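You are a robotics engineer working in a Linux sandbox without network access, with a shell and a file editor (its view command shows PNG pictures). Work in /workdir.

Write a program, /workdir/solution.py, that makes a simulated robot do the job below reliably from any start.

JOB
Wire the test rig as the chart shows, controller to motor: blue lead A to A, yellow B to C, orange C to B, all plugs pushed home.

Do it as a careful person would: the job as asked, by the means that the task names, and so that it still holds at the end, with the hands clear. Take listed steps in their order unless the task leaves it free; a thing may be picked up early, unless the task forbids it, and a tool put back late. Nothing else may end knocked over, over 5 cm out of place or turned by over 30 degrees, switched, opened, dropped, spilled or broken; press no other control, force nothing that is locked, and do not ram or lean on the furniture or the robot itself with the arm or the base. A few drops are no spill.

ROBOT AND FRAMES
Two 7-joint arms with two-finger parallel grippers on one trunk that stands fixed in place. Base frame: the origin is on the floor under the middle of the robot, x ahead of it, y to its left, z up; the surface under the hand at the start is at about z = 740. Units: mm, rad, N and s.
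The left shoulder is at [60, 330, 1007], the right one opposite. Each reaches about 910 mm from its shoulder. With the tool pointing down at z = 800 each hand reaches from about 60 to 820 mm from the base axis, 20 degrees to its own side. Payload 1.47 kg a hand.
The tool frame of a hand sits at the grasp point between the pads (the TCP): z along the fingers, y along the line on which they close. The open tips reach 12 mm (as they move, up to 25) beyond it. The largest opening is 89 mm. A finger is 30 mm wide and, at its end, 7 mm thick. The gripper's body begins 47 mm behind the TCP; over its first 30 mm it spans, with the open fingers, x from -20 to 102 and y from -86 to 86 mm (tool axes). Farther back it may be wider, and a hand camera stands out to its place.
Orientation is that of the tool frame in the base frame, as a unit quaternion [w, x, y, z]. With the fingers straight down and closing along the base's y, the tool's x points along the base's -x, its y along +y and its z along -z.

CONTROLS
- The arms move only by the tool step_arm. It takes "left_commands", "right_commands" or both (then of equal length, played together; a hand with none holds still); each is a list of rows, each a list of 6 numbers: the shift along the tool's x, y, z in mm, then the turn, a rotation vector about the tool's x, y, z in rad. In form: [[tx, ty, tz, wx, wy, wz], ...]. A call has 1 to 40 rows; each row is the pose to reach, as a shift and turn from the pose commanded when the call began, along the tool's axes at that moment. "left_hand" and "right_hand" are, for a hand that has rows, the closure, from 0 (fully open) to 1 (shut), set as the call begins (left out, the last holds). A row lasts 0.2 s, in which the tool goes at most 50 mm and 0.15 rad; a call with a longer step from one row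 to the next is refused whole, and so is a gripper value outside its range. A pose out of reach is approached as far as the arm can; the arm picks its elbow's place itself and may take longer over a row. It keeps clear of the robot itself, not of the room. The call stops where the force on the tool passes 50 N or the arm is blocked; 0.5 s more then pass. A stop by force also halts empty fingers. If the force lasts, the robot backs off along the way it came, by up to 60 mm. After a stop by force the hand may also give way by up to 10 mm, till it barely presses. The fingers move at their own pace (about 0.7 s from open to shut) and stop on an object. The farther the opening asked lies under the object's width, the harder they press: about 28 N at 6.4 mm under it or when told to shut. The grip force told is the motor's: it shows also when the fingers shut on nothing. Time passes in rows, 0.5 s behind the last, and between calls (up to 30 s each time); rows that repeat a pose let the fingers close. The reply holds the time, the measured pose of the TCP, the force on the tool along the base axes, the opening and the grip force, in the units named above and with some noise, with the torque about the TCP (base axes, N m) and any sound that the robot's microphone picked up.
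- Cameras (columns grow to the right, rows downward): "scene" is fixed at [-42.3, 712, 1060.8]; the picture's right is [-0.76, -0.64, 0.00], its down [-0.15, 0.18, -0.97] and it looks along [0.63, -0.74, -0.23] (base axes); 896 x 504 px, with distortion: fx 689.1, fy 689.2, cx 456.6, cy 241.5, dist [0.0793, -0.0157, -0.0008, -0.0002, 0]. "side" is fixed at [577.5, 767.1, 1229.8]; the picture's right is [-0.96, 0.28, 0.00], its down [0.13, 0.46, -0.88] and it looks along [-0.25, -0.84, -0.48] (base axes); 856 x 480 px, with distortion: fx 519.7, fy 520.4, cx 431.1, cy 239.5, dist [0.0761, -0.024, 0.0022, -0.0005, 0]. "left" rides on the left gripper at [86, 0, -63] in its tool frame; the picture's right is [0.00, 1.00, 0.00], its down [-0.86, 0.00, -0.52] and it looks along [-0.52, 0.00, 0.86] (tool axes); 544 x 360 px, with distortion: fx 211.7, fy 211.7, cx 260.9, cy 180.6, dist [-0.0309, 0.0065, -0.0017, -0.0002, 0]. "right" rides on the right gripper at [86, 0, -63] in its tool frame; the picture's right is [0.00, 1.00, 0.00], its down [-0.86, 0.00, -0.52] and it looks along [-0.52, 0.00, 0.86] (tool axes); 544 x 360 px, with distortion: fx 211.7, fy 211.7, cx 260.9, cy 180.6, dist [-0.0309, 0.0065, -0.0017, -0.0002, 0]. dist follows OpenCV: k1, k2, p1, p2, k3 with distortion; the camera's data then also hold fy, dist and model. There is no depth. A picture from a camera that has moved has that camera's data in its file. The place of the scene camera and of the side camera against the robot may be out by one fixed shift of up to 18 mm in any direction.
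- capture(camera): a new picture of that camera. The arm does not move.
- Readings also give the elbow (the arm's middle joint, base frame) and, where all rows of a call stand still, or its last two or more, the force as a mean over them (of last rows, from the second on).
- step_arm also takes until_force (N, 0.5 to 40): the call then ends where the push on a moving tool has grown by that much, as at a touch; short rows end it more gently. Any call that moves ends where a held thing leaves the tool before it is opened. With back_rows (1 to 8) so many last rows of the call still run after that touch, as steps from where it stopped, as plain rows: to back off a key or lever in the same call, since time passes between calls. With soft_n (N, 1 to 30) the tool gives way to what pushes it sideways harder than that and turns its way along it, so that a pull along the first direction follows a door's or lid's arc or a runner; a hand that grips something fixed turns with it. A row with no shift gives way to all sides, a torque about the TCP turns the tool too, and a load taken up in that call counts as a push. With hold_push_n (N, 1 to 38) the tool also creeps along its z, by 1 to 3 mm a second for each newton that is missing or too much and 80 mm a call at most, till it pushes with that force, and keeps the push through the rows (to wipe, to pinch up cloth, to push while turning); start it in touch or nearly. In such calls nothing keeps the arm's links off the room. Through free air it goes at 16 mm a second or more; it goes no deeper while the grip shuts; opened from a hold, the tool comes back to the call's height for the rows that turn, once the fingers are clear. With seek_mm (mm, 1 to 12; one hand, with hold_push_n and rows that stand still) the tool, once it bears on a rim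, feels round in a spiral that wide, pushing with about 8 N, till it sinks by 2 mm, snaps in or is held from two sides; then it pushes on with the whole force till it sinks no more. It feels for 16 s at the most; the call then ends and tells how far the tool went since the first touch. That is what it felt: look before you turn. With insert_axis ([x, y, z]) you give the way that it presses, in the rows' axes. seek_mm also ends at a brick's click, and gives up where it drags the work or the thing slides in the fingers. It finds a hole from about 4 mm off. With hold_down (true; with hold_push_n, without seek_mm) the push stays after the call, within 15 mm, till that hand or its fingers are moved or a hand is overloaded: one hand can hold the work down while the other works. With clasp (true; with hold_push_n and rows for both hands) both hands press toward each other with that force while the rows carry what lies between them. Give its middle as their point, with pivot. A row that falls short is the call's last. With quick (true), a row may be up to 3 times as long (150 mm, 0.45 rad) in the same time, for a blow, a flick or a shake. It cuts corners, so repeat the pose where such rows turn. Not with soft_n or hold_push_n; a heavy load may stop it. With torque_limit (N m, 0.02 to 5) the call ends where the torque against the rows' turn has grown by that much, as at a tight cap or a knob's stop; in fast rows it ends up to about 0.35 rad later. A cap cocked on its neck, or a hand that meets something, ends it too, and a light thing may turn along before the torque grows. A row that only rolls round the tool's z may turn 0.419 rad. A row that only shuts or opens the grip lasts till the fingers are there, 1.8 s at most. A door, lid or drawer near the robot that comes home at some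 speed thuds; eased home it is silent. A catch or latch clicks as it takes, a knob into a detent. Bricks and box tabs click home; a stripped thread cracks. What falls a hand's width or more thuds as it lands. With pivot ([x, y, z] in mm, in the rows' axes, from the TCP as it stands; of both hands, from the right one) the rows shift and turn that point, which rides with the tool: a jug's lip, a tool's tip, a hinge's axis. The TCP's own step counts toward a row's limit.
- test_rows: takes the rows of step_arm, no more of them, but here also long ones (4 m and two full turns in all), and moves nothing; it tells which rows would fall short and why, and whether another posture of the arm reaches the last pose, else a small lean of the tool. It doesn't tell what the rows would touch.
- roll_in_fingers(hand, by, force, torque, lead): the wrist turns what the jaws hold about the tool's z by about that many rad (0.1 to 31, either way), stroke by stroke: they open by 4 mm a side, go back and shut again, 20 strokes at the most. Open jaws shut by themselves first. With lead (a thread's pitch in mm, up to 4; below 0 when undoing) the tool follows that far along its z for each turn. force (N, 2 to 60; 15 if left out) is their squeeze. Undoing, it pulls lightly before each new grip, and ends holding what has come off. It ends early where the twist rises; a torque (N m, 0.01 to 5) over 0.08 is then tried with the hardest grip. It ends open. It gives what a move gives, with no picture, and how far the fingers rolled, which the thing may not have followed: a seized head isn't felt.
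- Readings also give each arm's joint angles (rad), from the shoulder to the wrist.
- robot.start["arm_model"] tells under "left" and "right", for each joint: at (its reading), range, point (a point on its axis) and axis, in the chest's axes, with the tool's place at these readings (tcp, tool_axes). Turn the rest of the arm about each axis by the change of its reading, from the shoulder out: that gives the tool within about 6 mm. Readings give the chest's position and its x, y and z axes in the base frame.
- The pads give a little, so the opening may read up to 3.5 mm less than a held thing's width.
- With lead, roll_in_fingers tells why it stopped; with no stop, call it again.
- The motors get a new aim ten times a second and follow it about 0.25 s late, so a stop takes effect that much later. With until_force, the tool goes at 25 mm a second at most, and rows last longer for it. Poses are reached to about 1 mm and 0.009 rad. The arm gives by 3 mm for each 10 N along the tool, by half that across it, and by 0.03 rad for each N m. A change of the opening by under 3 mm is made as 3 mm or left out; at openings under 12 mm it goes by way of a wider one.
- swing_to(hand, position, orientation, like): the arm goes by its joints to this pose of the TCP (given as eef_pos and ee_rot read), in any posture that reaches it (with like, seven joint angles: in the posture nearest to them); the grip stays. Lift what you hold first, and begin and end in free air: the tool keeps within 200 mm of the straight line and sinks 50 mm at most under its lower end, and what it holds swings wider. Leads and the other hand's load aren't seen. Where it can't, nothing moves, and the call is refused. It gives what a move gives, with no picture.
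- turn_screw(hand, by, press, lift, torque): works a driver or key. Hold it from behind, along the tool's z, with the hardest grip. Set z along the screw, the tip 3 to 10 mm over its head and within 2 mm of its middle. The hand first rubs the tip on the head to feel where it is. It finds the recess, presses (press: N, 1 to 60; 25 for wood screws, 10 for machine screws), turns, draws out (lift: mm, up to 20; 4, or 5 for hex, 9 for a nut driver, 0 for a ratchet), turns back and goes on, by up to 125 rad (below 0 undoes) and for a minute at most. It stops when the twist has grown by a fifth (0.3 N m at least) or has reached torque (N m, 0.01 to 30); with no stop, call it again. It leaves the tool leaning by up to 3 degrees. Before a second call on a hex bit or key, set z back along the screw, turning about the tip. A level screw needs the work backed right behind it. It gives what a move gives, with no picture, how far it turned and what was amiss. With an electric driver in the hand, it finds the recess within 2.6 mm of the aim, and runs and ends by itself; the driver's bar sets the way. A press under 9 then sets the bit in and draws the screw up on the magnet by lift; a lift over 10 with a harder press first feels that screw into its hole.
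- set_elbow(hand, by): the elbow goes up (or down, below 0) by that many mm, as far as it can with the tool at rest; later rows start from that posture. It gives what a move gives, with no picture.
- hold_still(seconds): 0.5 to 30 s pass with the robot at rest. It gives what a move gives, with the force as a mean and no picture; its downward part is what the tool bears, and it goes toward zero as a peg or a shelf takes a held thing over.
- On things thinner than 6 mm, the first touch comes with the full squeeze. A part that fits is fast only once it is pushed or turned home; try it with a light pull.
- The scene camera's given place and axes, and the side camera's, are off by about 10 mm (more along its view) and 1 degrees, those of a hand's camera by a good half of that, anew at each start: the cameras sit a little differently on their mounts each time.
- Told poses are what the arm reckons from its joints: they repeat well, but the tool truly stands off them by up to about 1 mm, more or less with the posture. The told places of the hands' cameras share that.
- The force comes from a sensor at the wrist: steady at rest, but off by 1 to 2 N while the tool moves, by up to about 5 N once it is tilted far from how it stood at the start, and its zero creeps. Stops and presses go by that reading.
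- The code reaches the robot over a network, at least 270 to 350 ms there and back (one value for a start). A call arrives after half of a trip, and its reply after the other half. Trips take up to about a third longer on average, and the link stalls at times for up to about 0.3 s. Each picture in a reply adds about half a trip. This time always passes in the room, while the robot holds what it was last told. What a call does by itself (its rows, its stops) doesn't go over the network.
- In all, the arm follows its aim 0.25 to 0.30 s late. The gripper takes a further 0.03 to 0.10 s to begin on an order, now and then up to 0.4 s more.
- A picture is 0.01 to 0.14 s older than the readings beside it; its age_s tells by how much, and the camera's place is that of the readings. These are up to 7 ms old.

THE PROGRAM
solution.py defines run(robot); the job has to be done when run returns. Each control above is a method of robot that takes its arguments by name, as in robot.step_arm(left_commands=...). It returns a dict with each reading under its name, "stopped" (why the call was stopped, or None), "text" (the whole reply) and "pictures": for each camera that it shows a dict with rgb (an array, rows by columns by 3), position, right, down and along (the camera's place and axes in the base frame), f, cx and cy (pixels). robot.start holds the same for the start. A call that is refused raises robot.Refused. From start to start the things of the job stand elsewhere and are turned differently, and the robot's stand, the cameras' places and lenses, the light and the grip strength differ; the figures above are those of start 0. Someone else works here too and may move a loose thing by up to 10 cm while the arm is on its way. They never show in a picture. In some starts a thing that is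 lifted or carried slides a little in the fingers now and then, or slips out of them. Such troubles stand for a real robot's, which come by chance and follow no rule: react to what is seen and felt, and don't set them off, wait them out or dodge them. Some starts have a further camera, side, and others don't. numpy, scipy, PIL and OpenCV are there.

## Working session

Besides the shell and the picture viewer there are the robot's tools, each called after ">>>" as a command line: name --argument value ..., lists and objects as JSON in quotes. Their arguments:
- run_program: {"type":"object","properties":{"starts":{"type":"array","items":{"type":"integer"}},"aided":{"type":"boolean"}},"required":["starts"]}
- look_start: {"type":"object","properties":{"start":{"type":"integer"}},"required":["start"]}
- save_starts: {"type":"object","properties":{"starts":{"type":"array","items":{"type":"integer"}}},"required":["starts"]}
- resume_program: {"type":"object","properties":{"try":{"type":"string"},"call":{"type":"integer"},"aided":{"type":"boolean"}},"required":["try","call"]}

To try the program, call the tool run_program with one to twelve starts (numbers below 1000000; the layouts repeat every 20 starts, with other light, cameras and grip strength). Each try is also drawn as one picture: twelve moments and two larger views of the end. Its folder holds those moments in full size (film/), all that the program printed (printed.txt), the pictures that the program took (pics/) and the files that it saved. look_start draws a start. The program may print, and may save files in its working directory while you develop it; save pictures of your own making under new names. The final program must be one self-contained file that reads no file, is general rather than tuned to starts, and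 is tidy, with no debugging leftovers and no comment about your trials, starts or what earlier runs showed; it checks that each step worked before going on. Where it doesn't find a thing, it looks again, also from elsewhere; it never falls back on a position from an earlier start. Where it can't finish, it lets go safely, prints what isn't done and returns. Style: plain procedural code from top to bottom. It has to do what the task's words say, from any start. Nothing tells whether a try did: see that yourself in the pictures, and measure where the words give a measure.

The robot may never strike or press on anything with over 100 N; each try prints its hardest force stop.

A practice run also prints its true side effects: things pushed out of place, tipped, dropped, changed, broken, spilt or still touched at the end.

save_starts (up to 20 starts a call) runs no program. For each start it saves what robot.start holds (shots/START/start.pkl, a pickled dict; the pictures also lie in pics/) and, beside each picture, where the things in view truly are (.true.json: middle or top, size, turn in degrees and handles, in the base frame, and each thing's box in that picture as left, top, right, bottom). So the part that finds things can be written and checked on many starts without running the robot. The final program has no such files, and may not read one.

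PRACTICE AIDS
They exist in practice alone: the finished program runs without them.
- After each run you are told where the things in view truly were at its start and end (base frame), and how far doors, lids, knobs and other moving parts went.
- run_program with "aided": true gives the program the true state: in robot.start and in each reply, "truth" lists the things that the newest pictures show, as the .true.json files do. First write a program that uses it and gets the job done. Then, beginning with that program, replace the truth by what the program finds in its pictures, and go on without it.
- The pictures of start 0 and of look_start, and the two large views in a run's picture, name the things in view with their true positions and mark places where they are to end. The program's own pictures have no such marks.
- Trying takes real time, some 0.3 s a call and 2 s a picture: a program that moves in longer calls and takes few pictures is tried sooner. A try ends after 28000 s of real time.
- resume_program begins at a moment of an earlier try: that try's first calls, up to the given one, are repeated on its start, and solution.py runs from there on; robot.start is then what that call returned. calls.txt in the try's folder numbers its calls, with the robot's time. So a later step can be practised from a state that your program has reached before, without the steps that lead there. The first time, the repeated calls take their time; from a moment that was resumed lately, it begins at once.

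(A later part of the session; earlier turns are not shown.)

View /workdir/v/a.png

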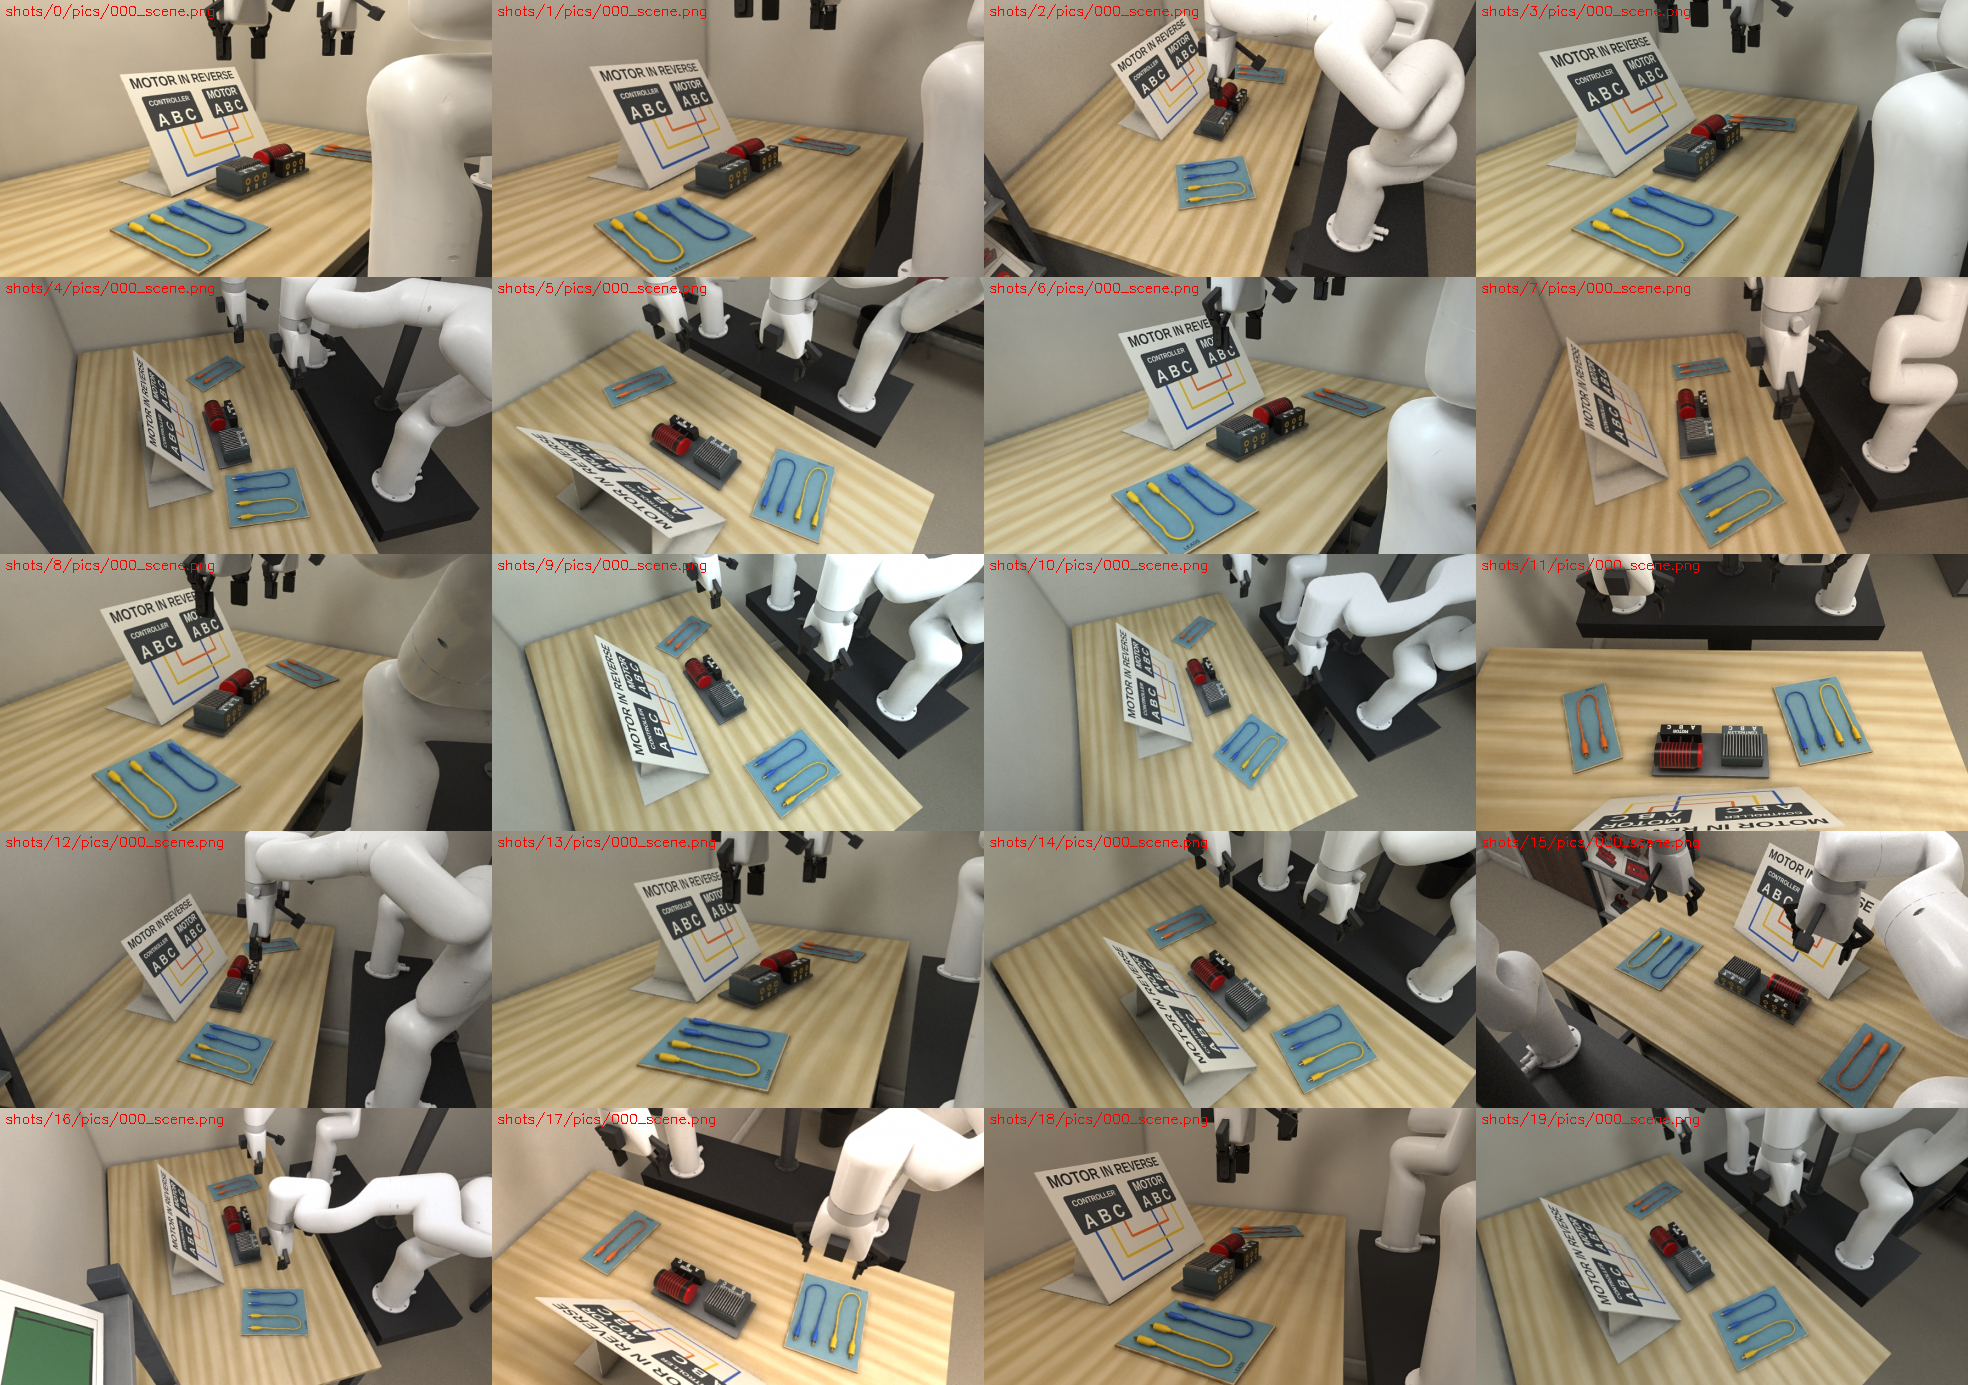

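View /workdir/v/b.png

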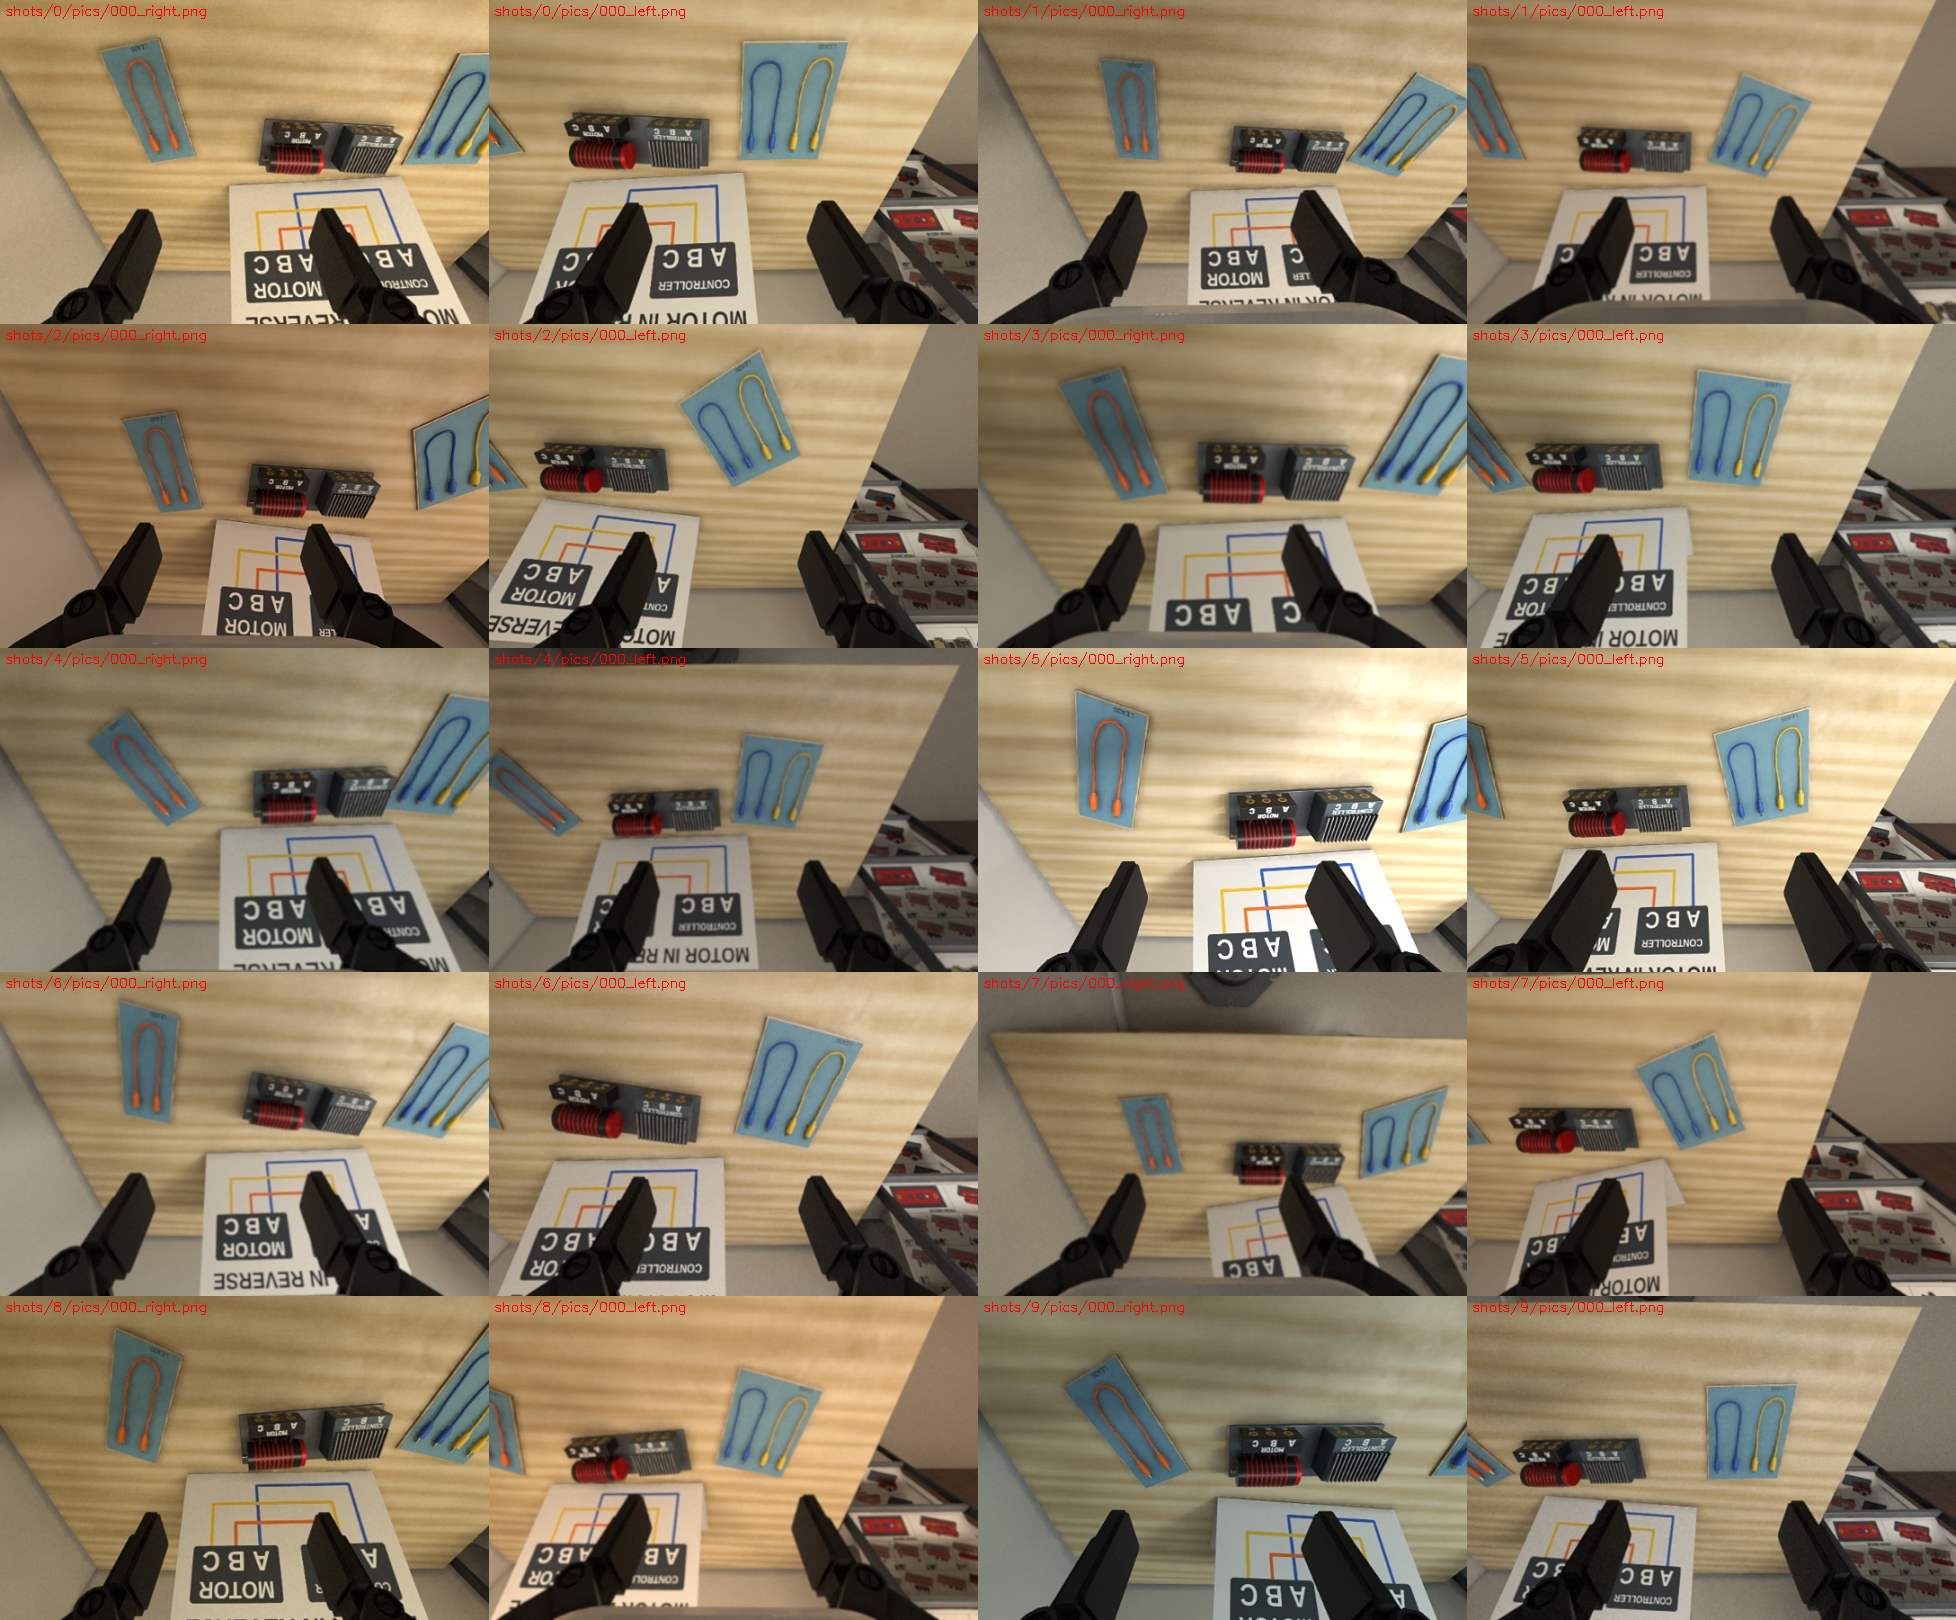

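```bash
cd /workdir; cat > tab.py <<'E'
import json,pickle,glob,numpy as np
from scipy.spatial.transform import Rotation as Rot
np.set_printoptions(precision=2,suppress=True,linewidth=200)
for i in range(20):
    T={}
    for f in glob.glob(f'shots/{i}/pics/*.true.json'):
        for t in json.load(open(f))['things']:
            T[(t['name'],tuple(t['centre']))]=t
    s=pickle.load(open(f'shots/{i}/start.pkl','rb'))
    o=f'{i}: '
    for (n,c),t in sorted(T.items()):
        if 'phase' in n: continue
        o+=f"{n[:3]}{[int(x) for x in c]}/{int(t['yaw'])} "
    print(o)
    for h in ('left','right'):
        p=s['pictures'][h];q=s[h+'_ee_rot'];R=Rot.from_quat([*q[1:],q[0]]).as_matrix()
        print('    ',h,s[h+'_eef_pos'],q,R.T@(p['position']-s[h+'_eef_pos']),R.T@p['along'],p['f'],p['rgb'].shape,p['dist'][:2])
E
python3 tab.py
```

```text
0: blu[524, 220, 753]/-89 blu[524, 264, 753]/-90 fir[456, 286, 743]/-89 mot[521, -3, 774]/-94 ora[503, -322, 753]/-81 ora[510, -366, 753]/-81 sec[440, -355, 743]/-81 wir[711, 4, 873]/-87 yel[523, 310, 753]/-89 yel[523, 354, 753]/-90 
     left [432.9, 163.9, 1054.3] [0.0, 0.0, 1.0, 0.0] [ 87.1  -0.6 -64.8] [-0.52  0.    0.86] 211.7 (360, 544, 3) [-0.03  0.01]
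     right [419.7, -194.5, 1053.3] [0.0, -0.001, 1.0, 0.0] [ 85.3   -1.03 -62.1 ] [-0.52 -0.    0.86] 211.7 (360, 544, 3) [-0.03  0.01]
1: blu[521, 309, 753]/-108 blu[534, 351, 753]/-108 fir[478, 394, 743]/-108 mot[522, 96, 774]/-93 ora[502, -293, 753]/-94 ora[505, -249, 753]/-95 sec[436, -266, 743]/-95 yel[549, 394, 753]/-108 yel[563, 436, 753]/-108 
     left [385.6, 256.4, 1110.6] [0.001, 0.0, 1.0, 0.001] [ 85.47  -0.67 -64.37] [-0.52 -0.    0.86] 211.7 (360, 544, 3) [-0.03  0.01]
     right [381.8, -87.0, 1100.0] [0.0, 0.0, 1.0, 0.0] [ 86.5   1.1 -61.6] [-0.52  0.    0.86] 211.7 (360, 544, 3) [-0.03  0.01]
2: blu[549, 298, 753]/-61 blu[570, 259, 753]/-60 fir[478, 284, 743]/-61 mot[562, -30, 774]/-94 ora[576, -313, 753]/-82 ora[583, -357, 753]/-82 sec[513, -344, 743]/-82 wir[778, -50, 873]/-99 yel[504, 376, 753]/-61 yel[526, 338, 753]/-60 
     left [458.3, 243.8, 1086.0] [0.001, 0.002, 1.0, 0.0] [ 86.67  -0.75 -64.27] [-0.52  0.    0.86] 211.7 (360, 544, 3) [-0.03  0.01]
     right [418.4, -198.6, 1044.3] [0.001, 0.0, 1.0, 0.0] [ 85.08  -0.1  -62.37] [-0.52  0.    0.86] 211.7 (360, 544, 3) [-0.03  0.01]
3: blu[510, 194, 753]/-97 blu[515, 237, 753]/-97 fir[451, 268, 743]/-97 mot[517, -28, 774]/-91 ora[529, -267, 753]/-78 ora[538, -311, 753]/-78 sec[468, -303, 743]/-78 wir[741, -43, 873]/-86 yel[521, 283, 753]/-97 yel[526, 327, 753]/-97 
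     left [419.8, 195.4, 1082.4] [0.001, 0.001, 1.0, 0.001] [ 85.37   0.36 -64.47] [-0.52  0.    0.86] 211.7 (360, 544, 3) [-0.03  0.01]
     right [442.6, -134.2, 1002.6] [0.0, 0.0, 1.0, 0.0] [ 86.5   1.  -62.4] [-0.52  0.    0.86] 211.7 (360, 544, 3) [-0.03  0.01]
4: blu[511, 198, 753]/-96 blu[516, 242, 753]/-96 fir[452, 272, 743]/-96 mot[516, 7, 774]/-88 ora[528, -290, 753]/-59 ora[550, -328, 753]/-59 sec[481, -343, 743]/-59 wir[700, 12, 873]/-88 yel[521, 287, 753]/-96 yel[526, 331, 753]/-96 
     left [359.1, 156.1, 1103.5] [0.0, 0.0, 1.0, 0.0] [ 85.7   0.7 -64.2] [-0.52  0.    0.86] 211.7 (360, 544, 3) [-0.03  0.01]
     right [431.6, -167.5, 1043.0] [0.0, 0.0, 1.0, 0.0] [ 87.3   0.2 -62.4] [-0.52  0.    0.86] 211.7 (360, 544, 3) [-0.03  0.01]
5: blu[557, 340, 753]/-74 blu[569, 298, 753]/-74 fir[486, 344, 743]/-74 mot[569, 41, 774]/-87 ora[537, -355, 753]/-109 ora[551, -313, 753]/-109 sec[480, -312, 743]/-109 wir[780, 44, 873]/-85 yel[532, 427, 753]/-74 yel[544, 384, 753]/-74 
     left [414.4, 206.0, 1078.3] [0.0, 0.0, 1.0, 0.0] [ 86.7   1.2 -64.7] [-0.52  0.    0.86] 211.7 (360, 544, 3) [-0.03  0.01]
     right [447.2, -119.7, 1012.9] [0.0, 0.0, 1.0, 0.001] [ 87.2   -0.78 -62.1 ] [-0.52 -0.    0.86] 211.7 (360, 544, 3) [-0.03  0.01]
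6: blu[522, 216, 753]/-102 blu[531, 259, 753]/-103 fir[470, 296, 743]/-103 mot[506, -25, 774]/-100 ora[487, -402, 753]/-104 ora[498, -359, 753]/-104 sec[427, -364, 743]/-104 wir[730, -47, 873]/-88 yel[541, 304, 753]/-102 yel[551, 347, 753]/-103 
     left [433.1, 163.6, 1039.9] [0.001, 0.0, 1.0, -0.001] [ 86.77  -0.63 -64.47] [-0.52  0.    0.86] 211.7 (360, 544, 3) [-0.03  0.01]
     right [420.4, -192.4, 1081.7] [0.0, -0.001, 1.0, -0.001] [ 85.3   -0.45 -62.4 ] [-0.52 -0.    0.86] 211.7 (360, 544, 3) [-0.03  0.01]
7: blu[610, 389, 753]/-69 blu[626, 347, 753]/-69 fir[539, 386, 743]/-69 mot[607, 103, 774]/-91 ora[610, -206, 753]/-84 ora[615, -250, 753]/-84 sec[545, -235, 743]/-84 yel[578, 473, 753]/-69 yel[594, 431, 753]/-69 
     left [466.9, 405.1, 1090.3] [0.001, 0.0, 1.0, 0.0] [ 86.67   1.2  -64.47] [-0.52  0.    0.86] 211.7 (360, 544, 3) [-0.03  0.01]
     right [379.3, -94.2, 1069.7] [0.0, -0.001, 1.0, 0.0] [ 87.1   -0.83 -62.2 ] [-0.52  0.    0.86] 211.7 (360, 544, 3) [-0.03  0.01]
8: blu[505, 282, 753]/-104 blu[515, 325, 753]/-104 fir[455, 363, 743]/-104 mot[516, 52, 774]/-85 ora[513, -320, 753]/-113 ora[530, -279, 753]/-113 sec[459, -273, 743]/-113 wir[703, 10, 873]/-89 yel[526, 369, 753]/-104 yel[536, 412, 753]/-104 
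     left [373.1, 273.6, 1075.0] [-0.001, -0.001, 1.0, 0.002] [ 85.23   1.03 -64.63] [-0.52 -0.    0.86] 211.7 (360, 544, 3) [-0.03  0.01]
     right [453.3, -92.0, 1032.1] [0.0, 0.0, 1.0, 0.0] [ 87.4   0.8 -61.9] [-0.52 -0.    0.86] 211.7 (360, 544, 3) [-0.03  0.01]
9: blu[568, 306, 753]/-88 blu[570, 262, 753]/-88 fir[500, 327, 743]/-88 mot[560, -52, 774]/-89 ora[579, -311, 753]/-64 ora[598, -351, 753]/-64 sec[528, -360, 743]/-64 wir[792, -6, 873]/-95 yel[565, 396, 753]/-88 yel[567, 352, 753]/-88 
     left [404.2, 225.1, 1071.5] [0.001, 0.001, 1.0, -0.001] [ 86.17  -0.6  -63.97] [-0.52  0.    0.86] 211.7 (360, 544, 3) [-0.03  0.01]
     right [468.3, -214.6, 1004.2] [0.001, -0.001, 1.0, 0.0] [ 85.37   0.47 -62.57] [-0.52  0.    0.86] 211.7 (360, 544, 3) [-0.03  0.01]
10: blu[631, 277, 753]/-64 blu[651, 238, 753]/-63 fir[561, 267, 743]/-63 mot[621, -54, 774]/-89 ora[608, -355, 753]/-56 ora[633, -391, 753]/-55 sec[565, -411, 743]/-56 yel[591, 358, 753]/-64 yel[611, 318, 753]/-63 
     left [409.7, 215.2, 1043.3] [0.001, -0.001, 1.0, -0.001] [ 86.97  -0.06 -64.77] [-0.52  0.    0.86] 211.7 (360, 544, 3) [-0.03  0.01]
     right [407.9, -218.4, 1067.1] [0.0, 0.0, 1.0, 0.0] [ 85.7  -1.1 -62.3] [-0.52  0.    0.86] 211.7 (360, 544, 3) [-0.03  0.01]
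11: blu[552, 220, 753]/-77 blu[562, 177, 753]/-77 fir[481, 228, 743]/-77 mot[587, -44, 774]/-91 ora[563, -301, 753]/-69 ora[579, -342, 753]/-69 sec[508, -346, 743]/-69 wir[774, -47, 873]/-86 yel[532, 308, 753]/-77 yel[542, 265, 753]/-77 
     left [368.3, 133.6, 1084.3] [0.0, -0.001, 1.0, 0.0] [ 87.3   -0.23 -64.7 ] [-0.52  0.    0.86] 211.7 (360, 544, 3) [-0.03  0.01]
     right [420.9, -191.3, 1056.6] [0.0, -0.001, 1.0, 0.0] [ 85.4   -0.93 -62.4 ] [-0.52 -0.    0.86] 211.7 (360, 544, 3) [-0.03  0.01]
12: blu[566, 163, 753]/-97 blu[572, 207, 753]/-98 fir[508, 238, 743]/-97 mot[568, -72, 774]/-91 ora[564, -355, 753]/-61 ora[586, -394, 753]/-61 sec[516, -407, 743]/-61 wir[778, -57, 873]/-96 yel[578, 252, 753]/-97 yel[583, 296, 753]/-98 
     left [427.0, 177.8, 1066.3] [0.0, 0.002, 1.0, 0.001] [ 85.8   -0.41 -64.1 ] [-0.52  0.    0.86] 211.7 (360, 544, 3) [-0.03  0.01]
     right [441.3, -217.0, 1037.6] [0.0, 0.001, 1.0, 0.0] [ 85.9    1.13 -62.5 ] [-0.52  0.    0.86] 211.7 (360, 544, 3) [-0.03  0.01]
13: blu[548, 302, 753]/-82 blu[554, 259, 753]/-82 fir[478, 316, 743]/-82 mot[508, -3, 774]/-103 ora[510, -387, 753]/-96 ora[515, -343, 753]/-96 sec[445, -358, 743]/-96 wir[720, -37, 873]/-88 yel[535, 392, 753]/-82 yel[541, 348, 753]/-82 
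     left [468.2, 235.6, 1019.2] [0.0, 0.0, 1.0, 0.0] [ 85.3   0.7 -64.7] [-0.52 -0.    0.86] 211.7 (360, 544, 3) [-0.03  0.01]
     right [443.0, -133.6, 1011.6] [0.0, 0.0, 1.0, 0.0] [ 87.2   0.5 -62.1] [-0.52 -0.    0.86] 211.7 (360, 544, 3) [-0.03  0.01]
14: blu[495, 158, 753]/-108 blu[508, 200, 753]/-108 fir[451, 243, 743]/-108 mot[533, -65, 774]/-90 ora[542, -414, 753]/-98 ora[548, -371, 753]/-98 sec[478, -383, 743]/-98 wir[712, -49, 873]/-93 yel[522, 244, 753]/-108 yel[536, 286, 753]/-108 
     left [380.2, 93.6, 1060.3] [0.0, 0.0, 1.0, 0.0] [ 85.1   0.5 -64.8] [-0.52 -0.    0.86] 211.7 (360, 544, 3) [-0.03  0.01]
     right [440.6, -217.7, 1056.5] [0.0, -0.002, 1.0, 0.001] [ 87.2    1.17 -62.3 ] [-0.52 -0.    0.86] 211.7 (360, 544, 3) [-0.03  0.01]
15: blu[527, 308, 753]/-87 blu[529, 264, 753]/-87 fir[458, 327, 743]/-87 mot[516, -18, 774]/-91 ora[519, -373, 753]/-97 ora[524, -329, 753]/-97 sec[455, -343, 743]/-97 wir[742, -17, 873]/-106 yel[522, 398, 753]/-87 yel[524, 354, 753]/-87 
     left [424.4, 185.6, 1038.1] [0.0, 0.0, 1.0, 0.0] [ 86.9   0.6 -64.2] [-0.52 -0.    0.86] 211.7 (360, 544, 3) [-0.03  0.01]
     right [421.9, -190.1, 1085.3] [0.0, 0.001, 1.0, 0.0] [ 86.9   -0.97 -62.4 ] [-0.52 -0.    0.86] 211.7 (360, 544, 3) [-0.03  0.01]
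16: blu[527, 194, 753]/-105 blu[538, 237, 753]/-105 fir[479, 276, 743]/-105 mot[511, -80, 774]/-91 ora[533, -349, 753]/-83 ora[538, -392, 753]/-82 sec[469, -379, 743]/-82 wir[719, -88, 873]/-90 yel[550, 281, 753]/-105 yel[562, 323, 753]/-105 
     left [465.2, 219.6, 1003.1] [0.0, -0.001, 1.0, 0.0] [ 86.7   -0.43 -64.  ] [-0.52 -0.    0.86] 211.7 (360, 544, 3) [-0.03  0.01]
     right [421.9, -190.2, 1020.1] [0.0, 0.0, 1.0, 0.0] [ 85.4  -0.2 -62.7] [-0.52  0.    0.86] 211.7 (360, 544, 3) [-0.03  0.01]
17: blu[497, 292, 753]/-85 blu[500, 248, 753]/-85 fir[428, 309, 743]/-85 mot[515, -15, 774]/-95 ora[504, -368, 753]/-98 ora[510, -325, 753]/-98 sec[440, -337, 743]/-98 wir[719, 5, 873]/-97 yel[489, 382, 753]/-85 yel[493, 338, 753]/-85 
     left [460.6, 270.7, 1025.8] [0.0, -0.001, 1.0, 0.0] [ 86.1    1.27 -64.2 ] [-0.52 -0.    0.86] 211.7 (360, 544, 3) [-0.03  0.01]
     right [424.6, -185.3, 1079.9] [0.002, 0.0, 1.0, 0.0] [ 87.25  -0.2  -62.45] [-0.52 -0.    0.86] 211.7 (360, 544, 3) [-0.03  0.01]
18: blu[514, 210, 753]/-100 blu[522, 253, 753]/-101 fir[460, 288, 743]/-101 mot[507, 13, 774]/-101 ora[518, -295, 753]/-68 ora[534, -336, 753]/-68 sec[463, -341, 743]/-68 wir[744, 12, 873]/-98 yel[531, 298, 753]/-100 yel[539, 341, 753]/-101 
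     left [425.6, 181.8, 1025.9] [0.001, -0.001, 1.0, 0.0] [ 86.87  -0.73 -64.47] [-0.52  0.    0.86] 211.7 (360, 544, 3) [-0.03  0.01]
     right [374.3, -115.3, 1072.6] [0.0, 0.0, 1.0, 0.001] [ 85.2   -0.57 -62.5 ] [-0.52 -0.    0.86] 211.7 (360, 544, 3) [-0.03  0.01]
19: blu[550, 241, 753]/-101 blu[559, 284, 753]/-101 fir[497, 320, 743]/-101 mot[558, -27, 774]/-90 ora[548, -320, 753]/-76 ora[558, -363, 753]/-76 sec[487, -358, 743]/-76 wir[771, -32, 873]/-89 yel[568, 329, 753]/-101 yel[576, 372, 753]/-101 
     left [409.2, 216.5, 1075.2] [-0.001, -0.001, 1.0, 0.0] [ 86.73  -0.93 -64.43] [-0.52  0.    0.86] 211.7 (360, 544, 3) [-0.03  0.01]
     right [420.7, -191.6, 1057.1] [0.0, 0.0, 1.0, 0.0] [ 84.9  -0.3 -62.3] [-0.52 -0.    0.86] 211.7 (360, 544, 3) [-0.03  0.01]
```

```bash
cd /workdir; python3 -c "
import cv2,numpy as np
a=cv2.imread('shots/0/pics/000_scene.png')[230:504,180:600]
b=cv2.imread('shots/13/pics/000_scene.png')
print(b.shape)
b=b[170:444,300:720]
cv2.imwrite('v/a.png',cv2.resize(np.vstack([a,b]),None,fx=3,fy=3,interpolation=cv2.INTER_CUBIC))
"
```

```text
(504, 896, 3)
```

View /workdir/v/a.png

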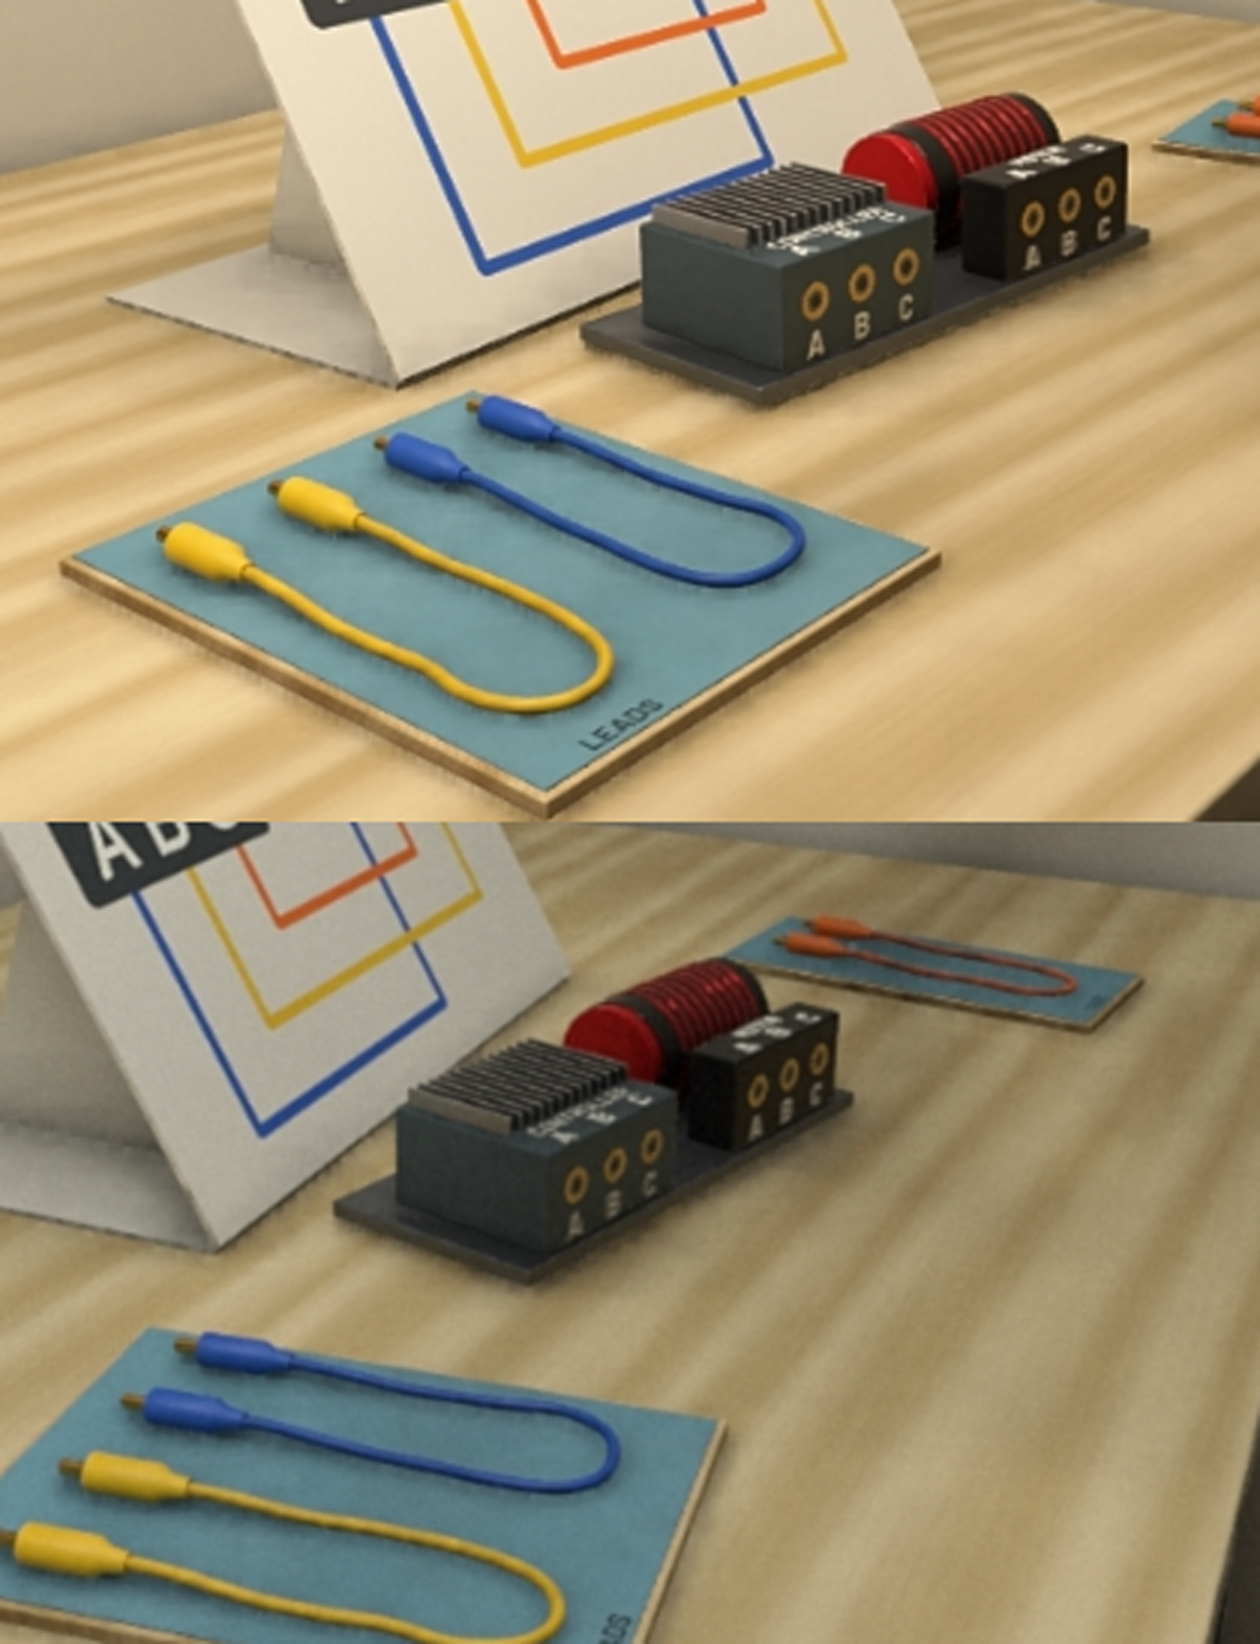

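```bash
cd /workdir; cat > base.py <<'E'
import numpy as np, pickle, time
from scipy.spatial.transform import Rotation as Rot
np.set_printoptions(precision=2,suppress=True,linewidth=200)
S={}
LOG=[]
def note(r,tag=''):
    S['r']=r
    LOG.append((tag,r))
    return r
def pose(h,r=None):
    r=r or S['r']
    q=r[h+'_ee_rot']
    return np.array(r[h+'_eef_pos'],float),Rot.from_quat([*q[1:],q[0]]).as_matrix()
def down(yaw=0,pitch=0,roll=0):
    return Rot.from_euler('ZYX',[yaw,pitch,roll],degrees=True).as_matrix()@np.diag([-1.,1,-1])
def rows_to(h,p,R,step=40,turn=0.13,hold=0):
    p0,R0=pose(h)
    d=R0.T@(np.array(p,float)-p0); w=Rot.from_matrix(R0.T@R).as_rotvec()
    n=int(max(1,np.ceil(np.linalg.norm(d)/step),np.ceil(np.linalg.norm(w)/turn)))
    rows=[list(map(float,np.r_[d,w]*k/n)) for k in range(1,n+1)]
    return rows+[rows[-1]]*hold
def go(h,p,R,grip=None,step=40,hold=1,tag='',**kw):
    a={h+'_commands':rows_to(h,p,R,step,hold=hold)}
    if grip is not None: a[h+'_hand']=grip
    t=time.time()
    r=note(S['robot'].step_arm(**a,**kw),tag)
    p1,R1=pose(h)
    print(tag,h,'t',r['time_s'],'err',p1-p,np.degrees(Rot.from_matrix(R1@R.T).as_rotvec()),'F',r[h+'_ft_force'],'gap',r[h+'_finger_gap'],r[h+'_finger_force'],r['stopped'],list(r['pictures']),round(time.time()-t,1))
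    return r
def cap(c,tag=''):
    r=S['robot'].capture(camera=c)
    LOG.append((tag,r))
    return r
def dump():
    pickle.dump(LOG,open('log.pkl','wb'))
def thing(n,r=None):
    return [t for t in (r or S['r'])['truth'] if t['name']==n]
E
cat base.py > solution.py; cat >> solution.py <<'E'
def run(robot):
    S['robot']=robot; note(robot.start,'start')
    print(type(robot.start['truth']), robot.start['truth'])
    try:
        r=go('right',[350,-350,1000],down())
        print(r['text']); print(r.keys())
        r=go('left',[400,30,900],down())
        r=cap('left','a'); print(r['text'], r.keys())
        for p,R in [([420,60,830],down()),([420,-60,830],down()),([400,0,830],down(0,-25)),([420,60,830],down(-30)),([420,-60,830],down(30)),([440,66,800],down()),([430,-66,800],down()),([420,66,800],down(0,-20)),([420,-66,800],down(0,-20))]:
            go('left',p,R); cap('left','rig')
        go('left',[400,200,850],down())
        go('left',[500,242,830],down())
        cap('left','plug')
        for g in (0.3,0.6,0.75,0.86,1):
            go('left',[500,242,830],down(),grip=g,hold=4); cap('left','grip')
    finally:
        dump()
E
```

```text
(no output)
```

>>> run_program --starts '[0]' --aided true

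```text
start 0: the program ran to its end; ended at 47 s after 34 calls; force stops 0; side effects: none; picture: runs/002_start0/film.png
truly, at the start (base frame, mm): blue phase lead middle [432.0, 241.0, 750.0]; blue bullet plug middle [524.0, 264.0, 753.0], turned -90.0 degrees; blue bullet plug middle [524.0, 220.0, 753.0], turned -89.0 degrees; yellow phase lead middle [431.0, 331.0, 750.0]; yellow bullet plug middle [523.0, 354.0, 753.0], turned -90.0 degrees; yellow bullet plug middle [523.0, 310.0, 753.0], turned -89.0 degrees; orange phase lead middle [416.0, -358.0, 750.0]; orange bullet plug middle [503.0, -322.0, 753.0], turned -81.0 degrees; orange bullet plug middle [510.0, -366.0, 753.0], turned -81.0 degrees; first lead board middle [456.0, 286.0, 743.0], turned -89.0 degrees; motor test rig middle [521.0, -3.0, 774.0], turned -94.0 degrees; second lead board middle [440.0, -355.0, 743.0], turned -81.0 degrees; wiring chart middle [711.0, 4.0, 873.0], turned -87.0 degrees
truly, at the end (base frame, mm): blue phase lead middle [432.0, 241.0, 750.0]; blue bullet plug middle [524.0, 264.0, 753.0], turned -90.0 degrees; blue bullet plug middle [524.0, 220.0, 753.0], turned -89.0 degrees; yellow phase lead middle [431.0, 331.0, 750.0]; yellow bullet plug middle [523.0, 354.0, 753.0], turned -90.0 degrees; yellow bullet plug middle [523.0, 310.0, 753.0], turned -89.0 degrees; orange phase lead middle [416.0, -358.0, 750.0]; orange bullet plug middle [503.0, -322.0, 753.0], turned -81.0 degrees; orange bullet plug middle [510.0, -366.0, 753.0], turned -81.0 degrees; first lead board middle [456.0, 286.0, 743.0], turned -89.0 degrees; motor test rig middle [521.0, -3.0, 774.0], turned -94.0 degrees; second lead board middle [440.0, -355.0, 743.0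], turned -81.0 degrees; wiring chart middle [711.0, 4.0, 873.0], turned -87.0 degrees
ght forearm leant on something, up to 31 N
chest position: [0.1, -0.2, 1007.1]
chest axes: [[1.0, 0.0, -0.0001], [0.0, 1.0, 0.0], [0.0001, 0.0, 1.0]]
stops so far: 1
stopped in row 6 (right hand): the arm was blocked; the commanded pose is now the measured one
dict_keys(['stopped', 'text', 'time_s', 'left_eef_pos', 'left_ee_rot', 'left_ft_force', 'left_torque', 'left_finger_gap', 'left_finger_force', 'left_joint angles', 'left_elbow', 'right_eef_pos', 'right_ee_rot', 'right_ft_force', 'right_torque', 'right_finger_gap', 'right_finger_force', 'right_joint angles', 'right_elbow', "right joints allow a turn about the tool's z of", 'the right forearm leant on something, up to 31 N', 'chest position', 'chest axes', 'stops so far', 'stopped in row 6 (right hand)', 'truth', 'pictures'])
 left t 5.0 err [-0.3  0.9  0.3] [0.11 0.   0.  ] F [0.1, -0.2, 0.0] gap 88.9 0.0 None [] 1.7
taken dict_keys(['stopped', 'text', 'taken', 'truth', 'pictures'])
 left t 7.2 err [-0.3 -0.1 -0.3] [0.   0.11 0.  ] F [0.0, -0.1, 0.1] gap 88.9 0.0 None [] 1.2
 left t 9.7 err [ 0.  -0.4  0.4] [0.11 0.   0.  ] F [0.1, 0.1, 0.0] gap 88.9 0.2 None [] 1.4
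 left t 12.2 err [ 0.3  0.2 -0.2] [-0.27 -0.29  0.17] F [-0.4, 0.4, 0.1] gap 88.9 0.1 None [] 1.6
 left t 15.1 err [-0.1 -0.7  0.2] [ 0.03  0.11 -0.27] F [0.1, 0.1, 0.0] gap 88.9 0.0 None [] 2.0
 left t 18.6 err [0.3 0.3 0. ] [0.19 0.17 0.13] F [0.0, 0.1, 0.0] gap 88.9 0.0 None [] 2.2
 left t 21.4 err [ 0.   0.4 -0.2] [-0.46 -0.11  0.  ] F [0.0, -0.1, 0.0] gap 88.9 0.1 None [] 1.8
 left t 24.0 err [-0.2 -1.1 -1.3] [0.46 0.   0.  ] F [0.0, -0.1, 0.1] gap 88.9 0.1 None [] 1.6
 left t 26.5 err [0.5 0.5 0.3] [-0.23  0.08 -0.04] F [-0.5, -0.1, 0.0] gap 88.9 0.1 None [] 1.7
 left t 29.0 err [-0.2 -0.1 -0.5] [-0.11  0.19 -0.02] F [-0.5, 0.1, 0.0] gap 88.9 0.0 None [] 1.6
 left t 32.0 err [-0.2  0.4  0.7] [ 0.11 -0.23 -0.23] F [-0.1, -0.3, 0.1] gap 88.9 0.0 None [] 2.1
 left t 33.8 err [ 0.1  0.6 -0.1] [ 0.11 -0.11  0.23] F [0.1, -0.1, 0.1] gap 88.9 0.0 None [] 1.4
 left t 36.2 err [ 0.1  0.5 -0.1] [ 0.23 -0.23  0.23] F [0.1, -0.2, -0.1] gap 61.9 0.0 None [] 1.5
 left t 38.8 err [ 0.  -0.9  0.8] [-0.23  0.23 -0.34] F [0.0, -0.1, -0.1] gap 35.9 0.0 None [] 1.4
 left t 41.2 err [-0.5 -0.3 -0.5] [-0.23  0.23  0.23] F [0.2, -0.1, 0.1] gap 22.1 0.0 None [] 1.8
 left t 43.7 err [ 0.1  0.4 -0.6] [ 0.11 -0.23 -0.34] F [-0.2, -0.2, 0.1] gap 12.0 0.1 None [] 1.5
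 left t 46.2 err [0.  0.6 0.7] [ 0.11 -0.23  0.23] F [-0.1, -0.2, 0.1] gap 0.0 22.0 None [] 2.0
```

```bash
cd /workdir; ls runs/002_start0 runs/002_start0/*/; head -c 4500 runs/002_start0/printed.txt | tail -n +2; cat runs/002_start0/calls.txt | head
```

```text
runs/002_start0:
calls.txt
film
film.png
log.pkl
pics
printed.txt
solution.py

runs/002_start0/film/:
00_0s.png
01_5s.png
02_12s.png
03_12s.png
04_19s.png
05_24s.png
06_29s.png
07_34s.png
08_39s.png
09_39s.png
10_46s.png
11_47s.png

runs/002_start0/pics/:
000_left.json
000_left.png
000_right.json
000_right.png
000_scene.json
000_scene.png
000_side.json
000_side.png
004_left.json
004_left.png
006_left.json
006_left.png
008_left.json
008_left.png
011_left.json
011_left.png
013_left.json
013_left.png
016_left.json
016_left.png
018_left.json
018_left.png
021_left.json
021_left.png
023_left.json
023_left.png
026_left.json
026_left.png
029_left.json
029_left.png
032_left.json
032_left.png
034_left.json
034_left.png
037_left.json
037_left.png
039_left.json
039_left.png
042_left.json
042_left.png
 right t 2.8 err [ 7.4 16.5  5.3] [0.   0.   0.11] F [0.0, -0.1, 0.1] gap 88.9 0.0 stopped in row 6 (right hand): the arm was blocked; the commanded pose is now the measured one [] 2.1
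time_s: 2.8
left_eef_pos: [432.7, 162.8, 1054.0]
left_ee_rot: [0.0, 0.0, 1.0, 0.0]
left_ft_force: [0.0, -0.1, -0.1]
left_torque: [0.03, 0.01, 0.0]
left_finger_gap: 88.9
left_finger_force: 0.1
left_joint angles: [0.696, -0.248, -0.241, 2.042, -0.061, 1.342, -2.667]
left_elbow: [51.1, 354.0, 1304.0]
right_eef_pos: [357.4, -333.5, 1005.3]
right_ee_rot: [0.0, -0.001, 1.0, 0.0]
right_ft_force: [0.0, -0.1, 0.1]
right_torque: [0.02, 0.01, -0.01]
right_finger_gap: 88.9
right_finger_force: 0.0
right_joint angles: [1.028, -0.932, -0.738, 2.443, -0.572, 1.496, -2.564]
right_elbow: [-19.0, -530.1, 1213.0]
right joints allow a turn about the tool's z of: [6.283, -1.396]
the right forearm leant on something, up to 31 N
chest position: [0.1, -0.2, 1007.1]
chest axes: [[1.0, 0.0, -0.0001], [0.0, 1.0, 0.0], [0.0001, 0.0, 1.0]]
stops so far: 1
stopped in row 6 (right hand): the arm was blocked; the commanded pose is now the measured one
dict_keys(['stopped', 'text', 'time_s', 'left_eef_pos', 'left_ee_rot', 'left_ft_force', 'left_torque', 'left_finger_gap', 'left_finger_force', 'left_joint angles', 'left_elbow', 'right_eef_pos', 'right_ee_rot', 'right_ft_force', 'right_torque', 'right_finger_gap', 'right_finger_force', 'right_joint angles', 'right_elbow', "right joints allow a turn about the tool's z of", 'the right forearm leant on something, up to 31 N', 'chest position', 'chest axes', 'stops so far', 'stopped in row 6 (right hand)', 'truth', 'pictures'])
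 left t 5.0 err [-0.3  0.9  0.3] [0.11 0.   0.  ] F [0.1, -0.2, 0.0] gap 88.9 0.0 None [] 1.7
taken dict_keys(['stopped', 'text', 'taken', 'truth', 'pictures'])
 left t 7.2 err [-0.3 -0.1 -0.3] [0.   0.11 0.  ] F [0.0, -0.1, 0.1] gap 88.9 0.0 None [] 1.2
 left t 9.7 err [ 0.  -0.4  0.4] [0.11 0.   0.  ] F [0.1, 0.1, 0.0] gap 88.9 0.2 None [] 1.4
 left t 12.2 err [ 0.3  0.2 -0.2] [-0.27 -0.29  0.17] F [-0.4, 0.4, 0.1] gap 88.9 0.1 None [] 1.6
 left t 15.1 err [-0.1 -0.7  0.2] [ 0.03  0.11 -0.27] F [0.1, 0.1, 0.0] gap 88.9 0.0 None [] 2.0
 left t 18.6 err [0.3 0.3 0. ] [0.19 0.17 0.13] F [0.0, 0.1, 0.0] gap 88.9 0.0 None [] 2.2
 left t 21.4 err [ 0.   0.4 -0.2] [-0.46 -0.11  0.  ] F [0.0, -0.1, 0.0] gap 88.9 0.1 None [] 1.8
 left t 24.0 err [-0.2 -1.1 -1.3] [0.46 0.   0.  ] F [0.0, -0.1, 0.1]1 2.8 s step_arm
2 5.0 s step_arm
3 5.5 s capture
4 7.2 s step_arm
5 7.6 s capture
6 9.7 s step_arm
7 10.0 s capture
8 12.2 s step_arm
9 12.6 s capture
10 15.1 s step_arm
```

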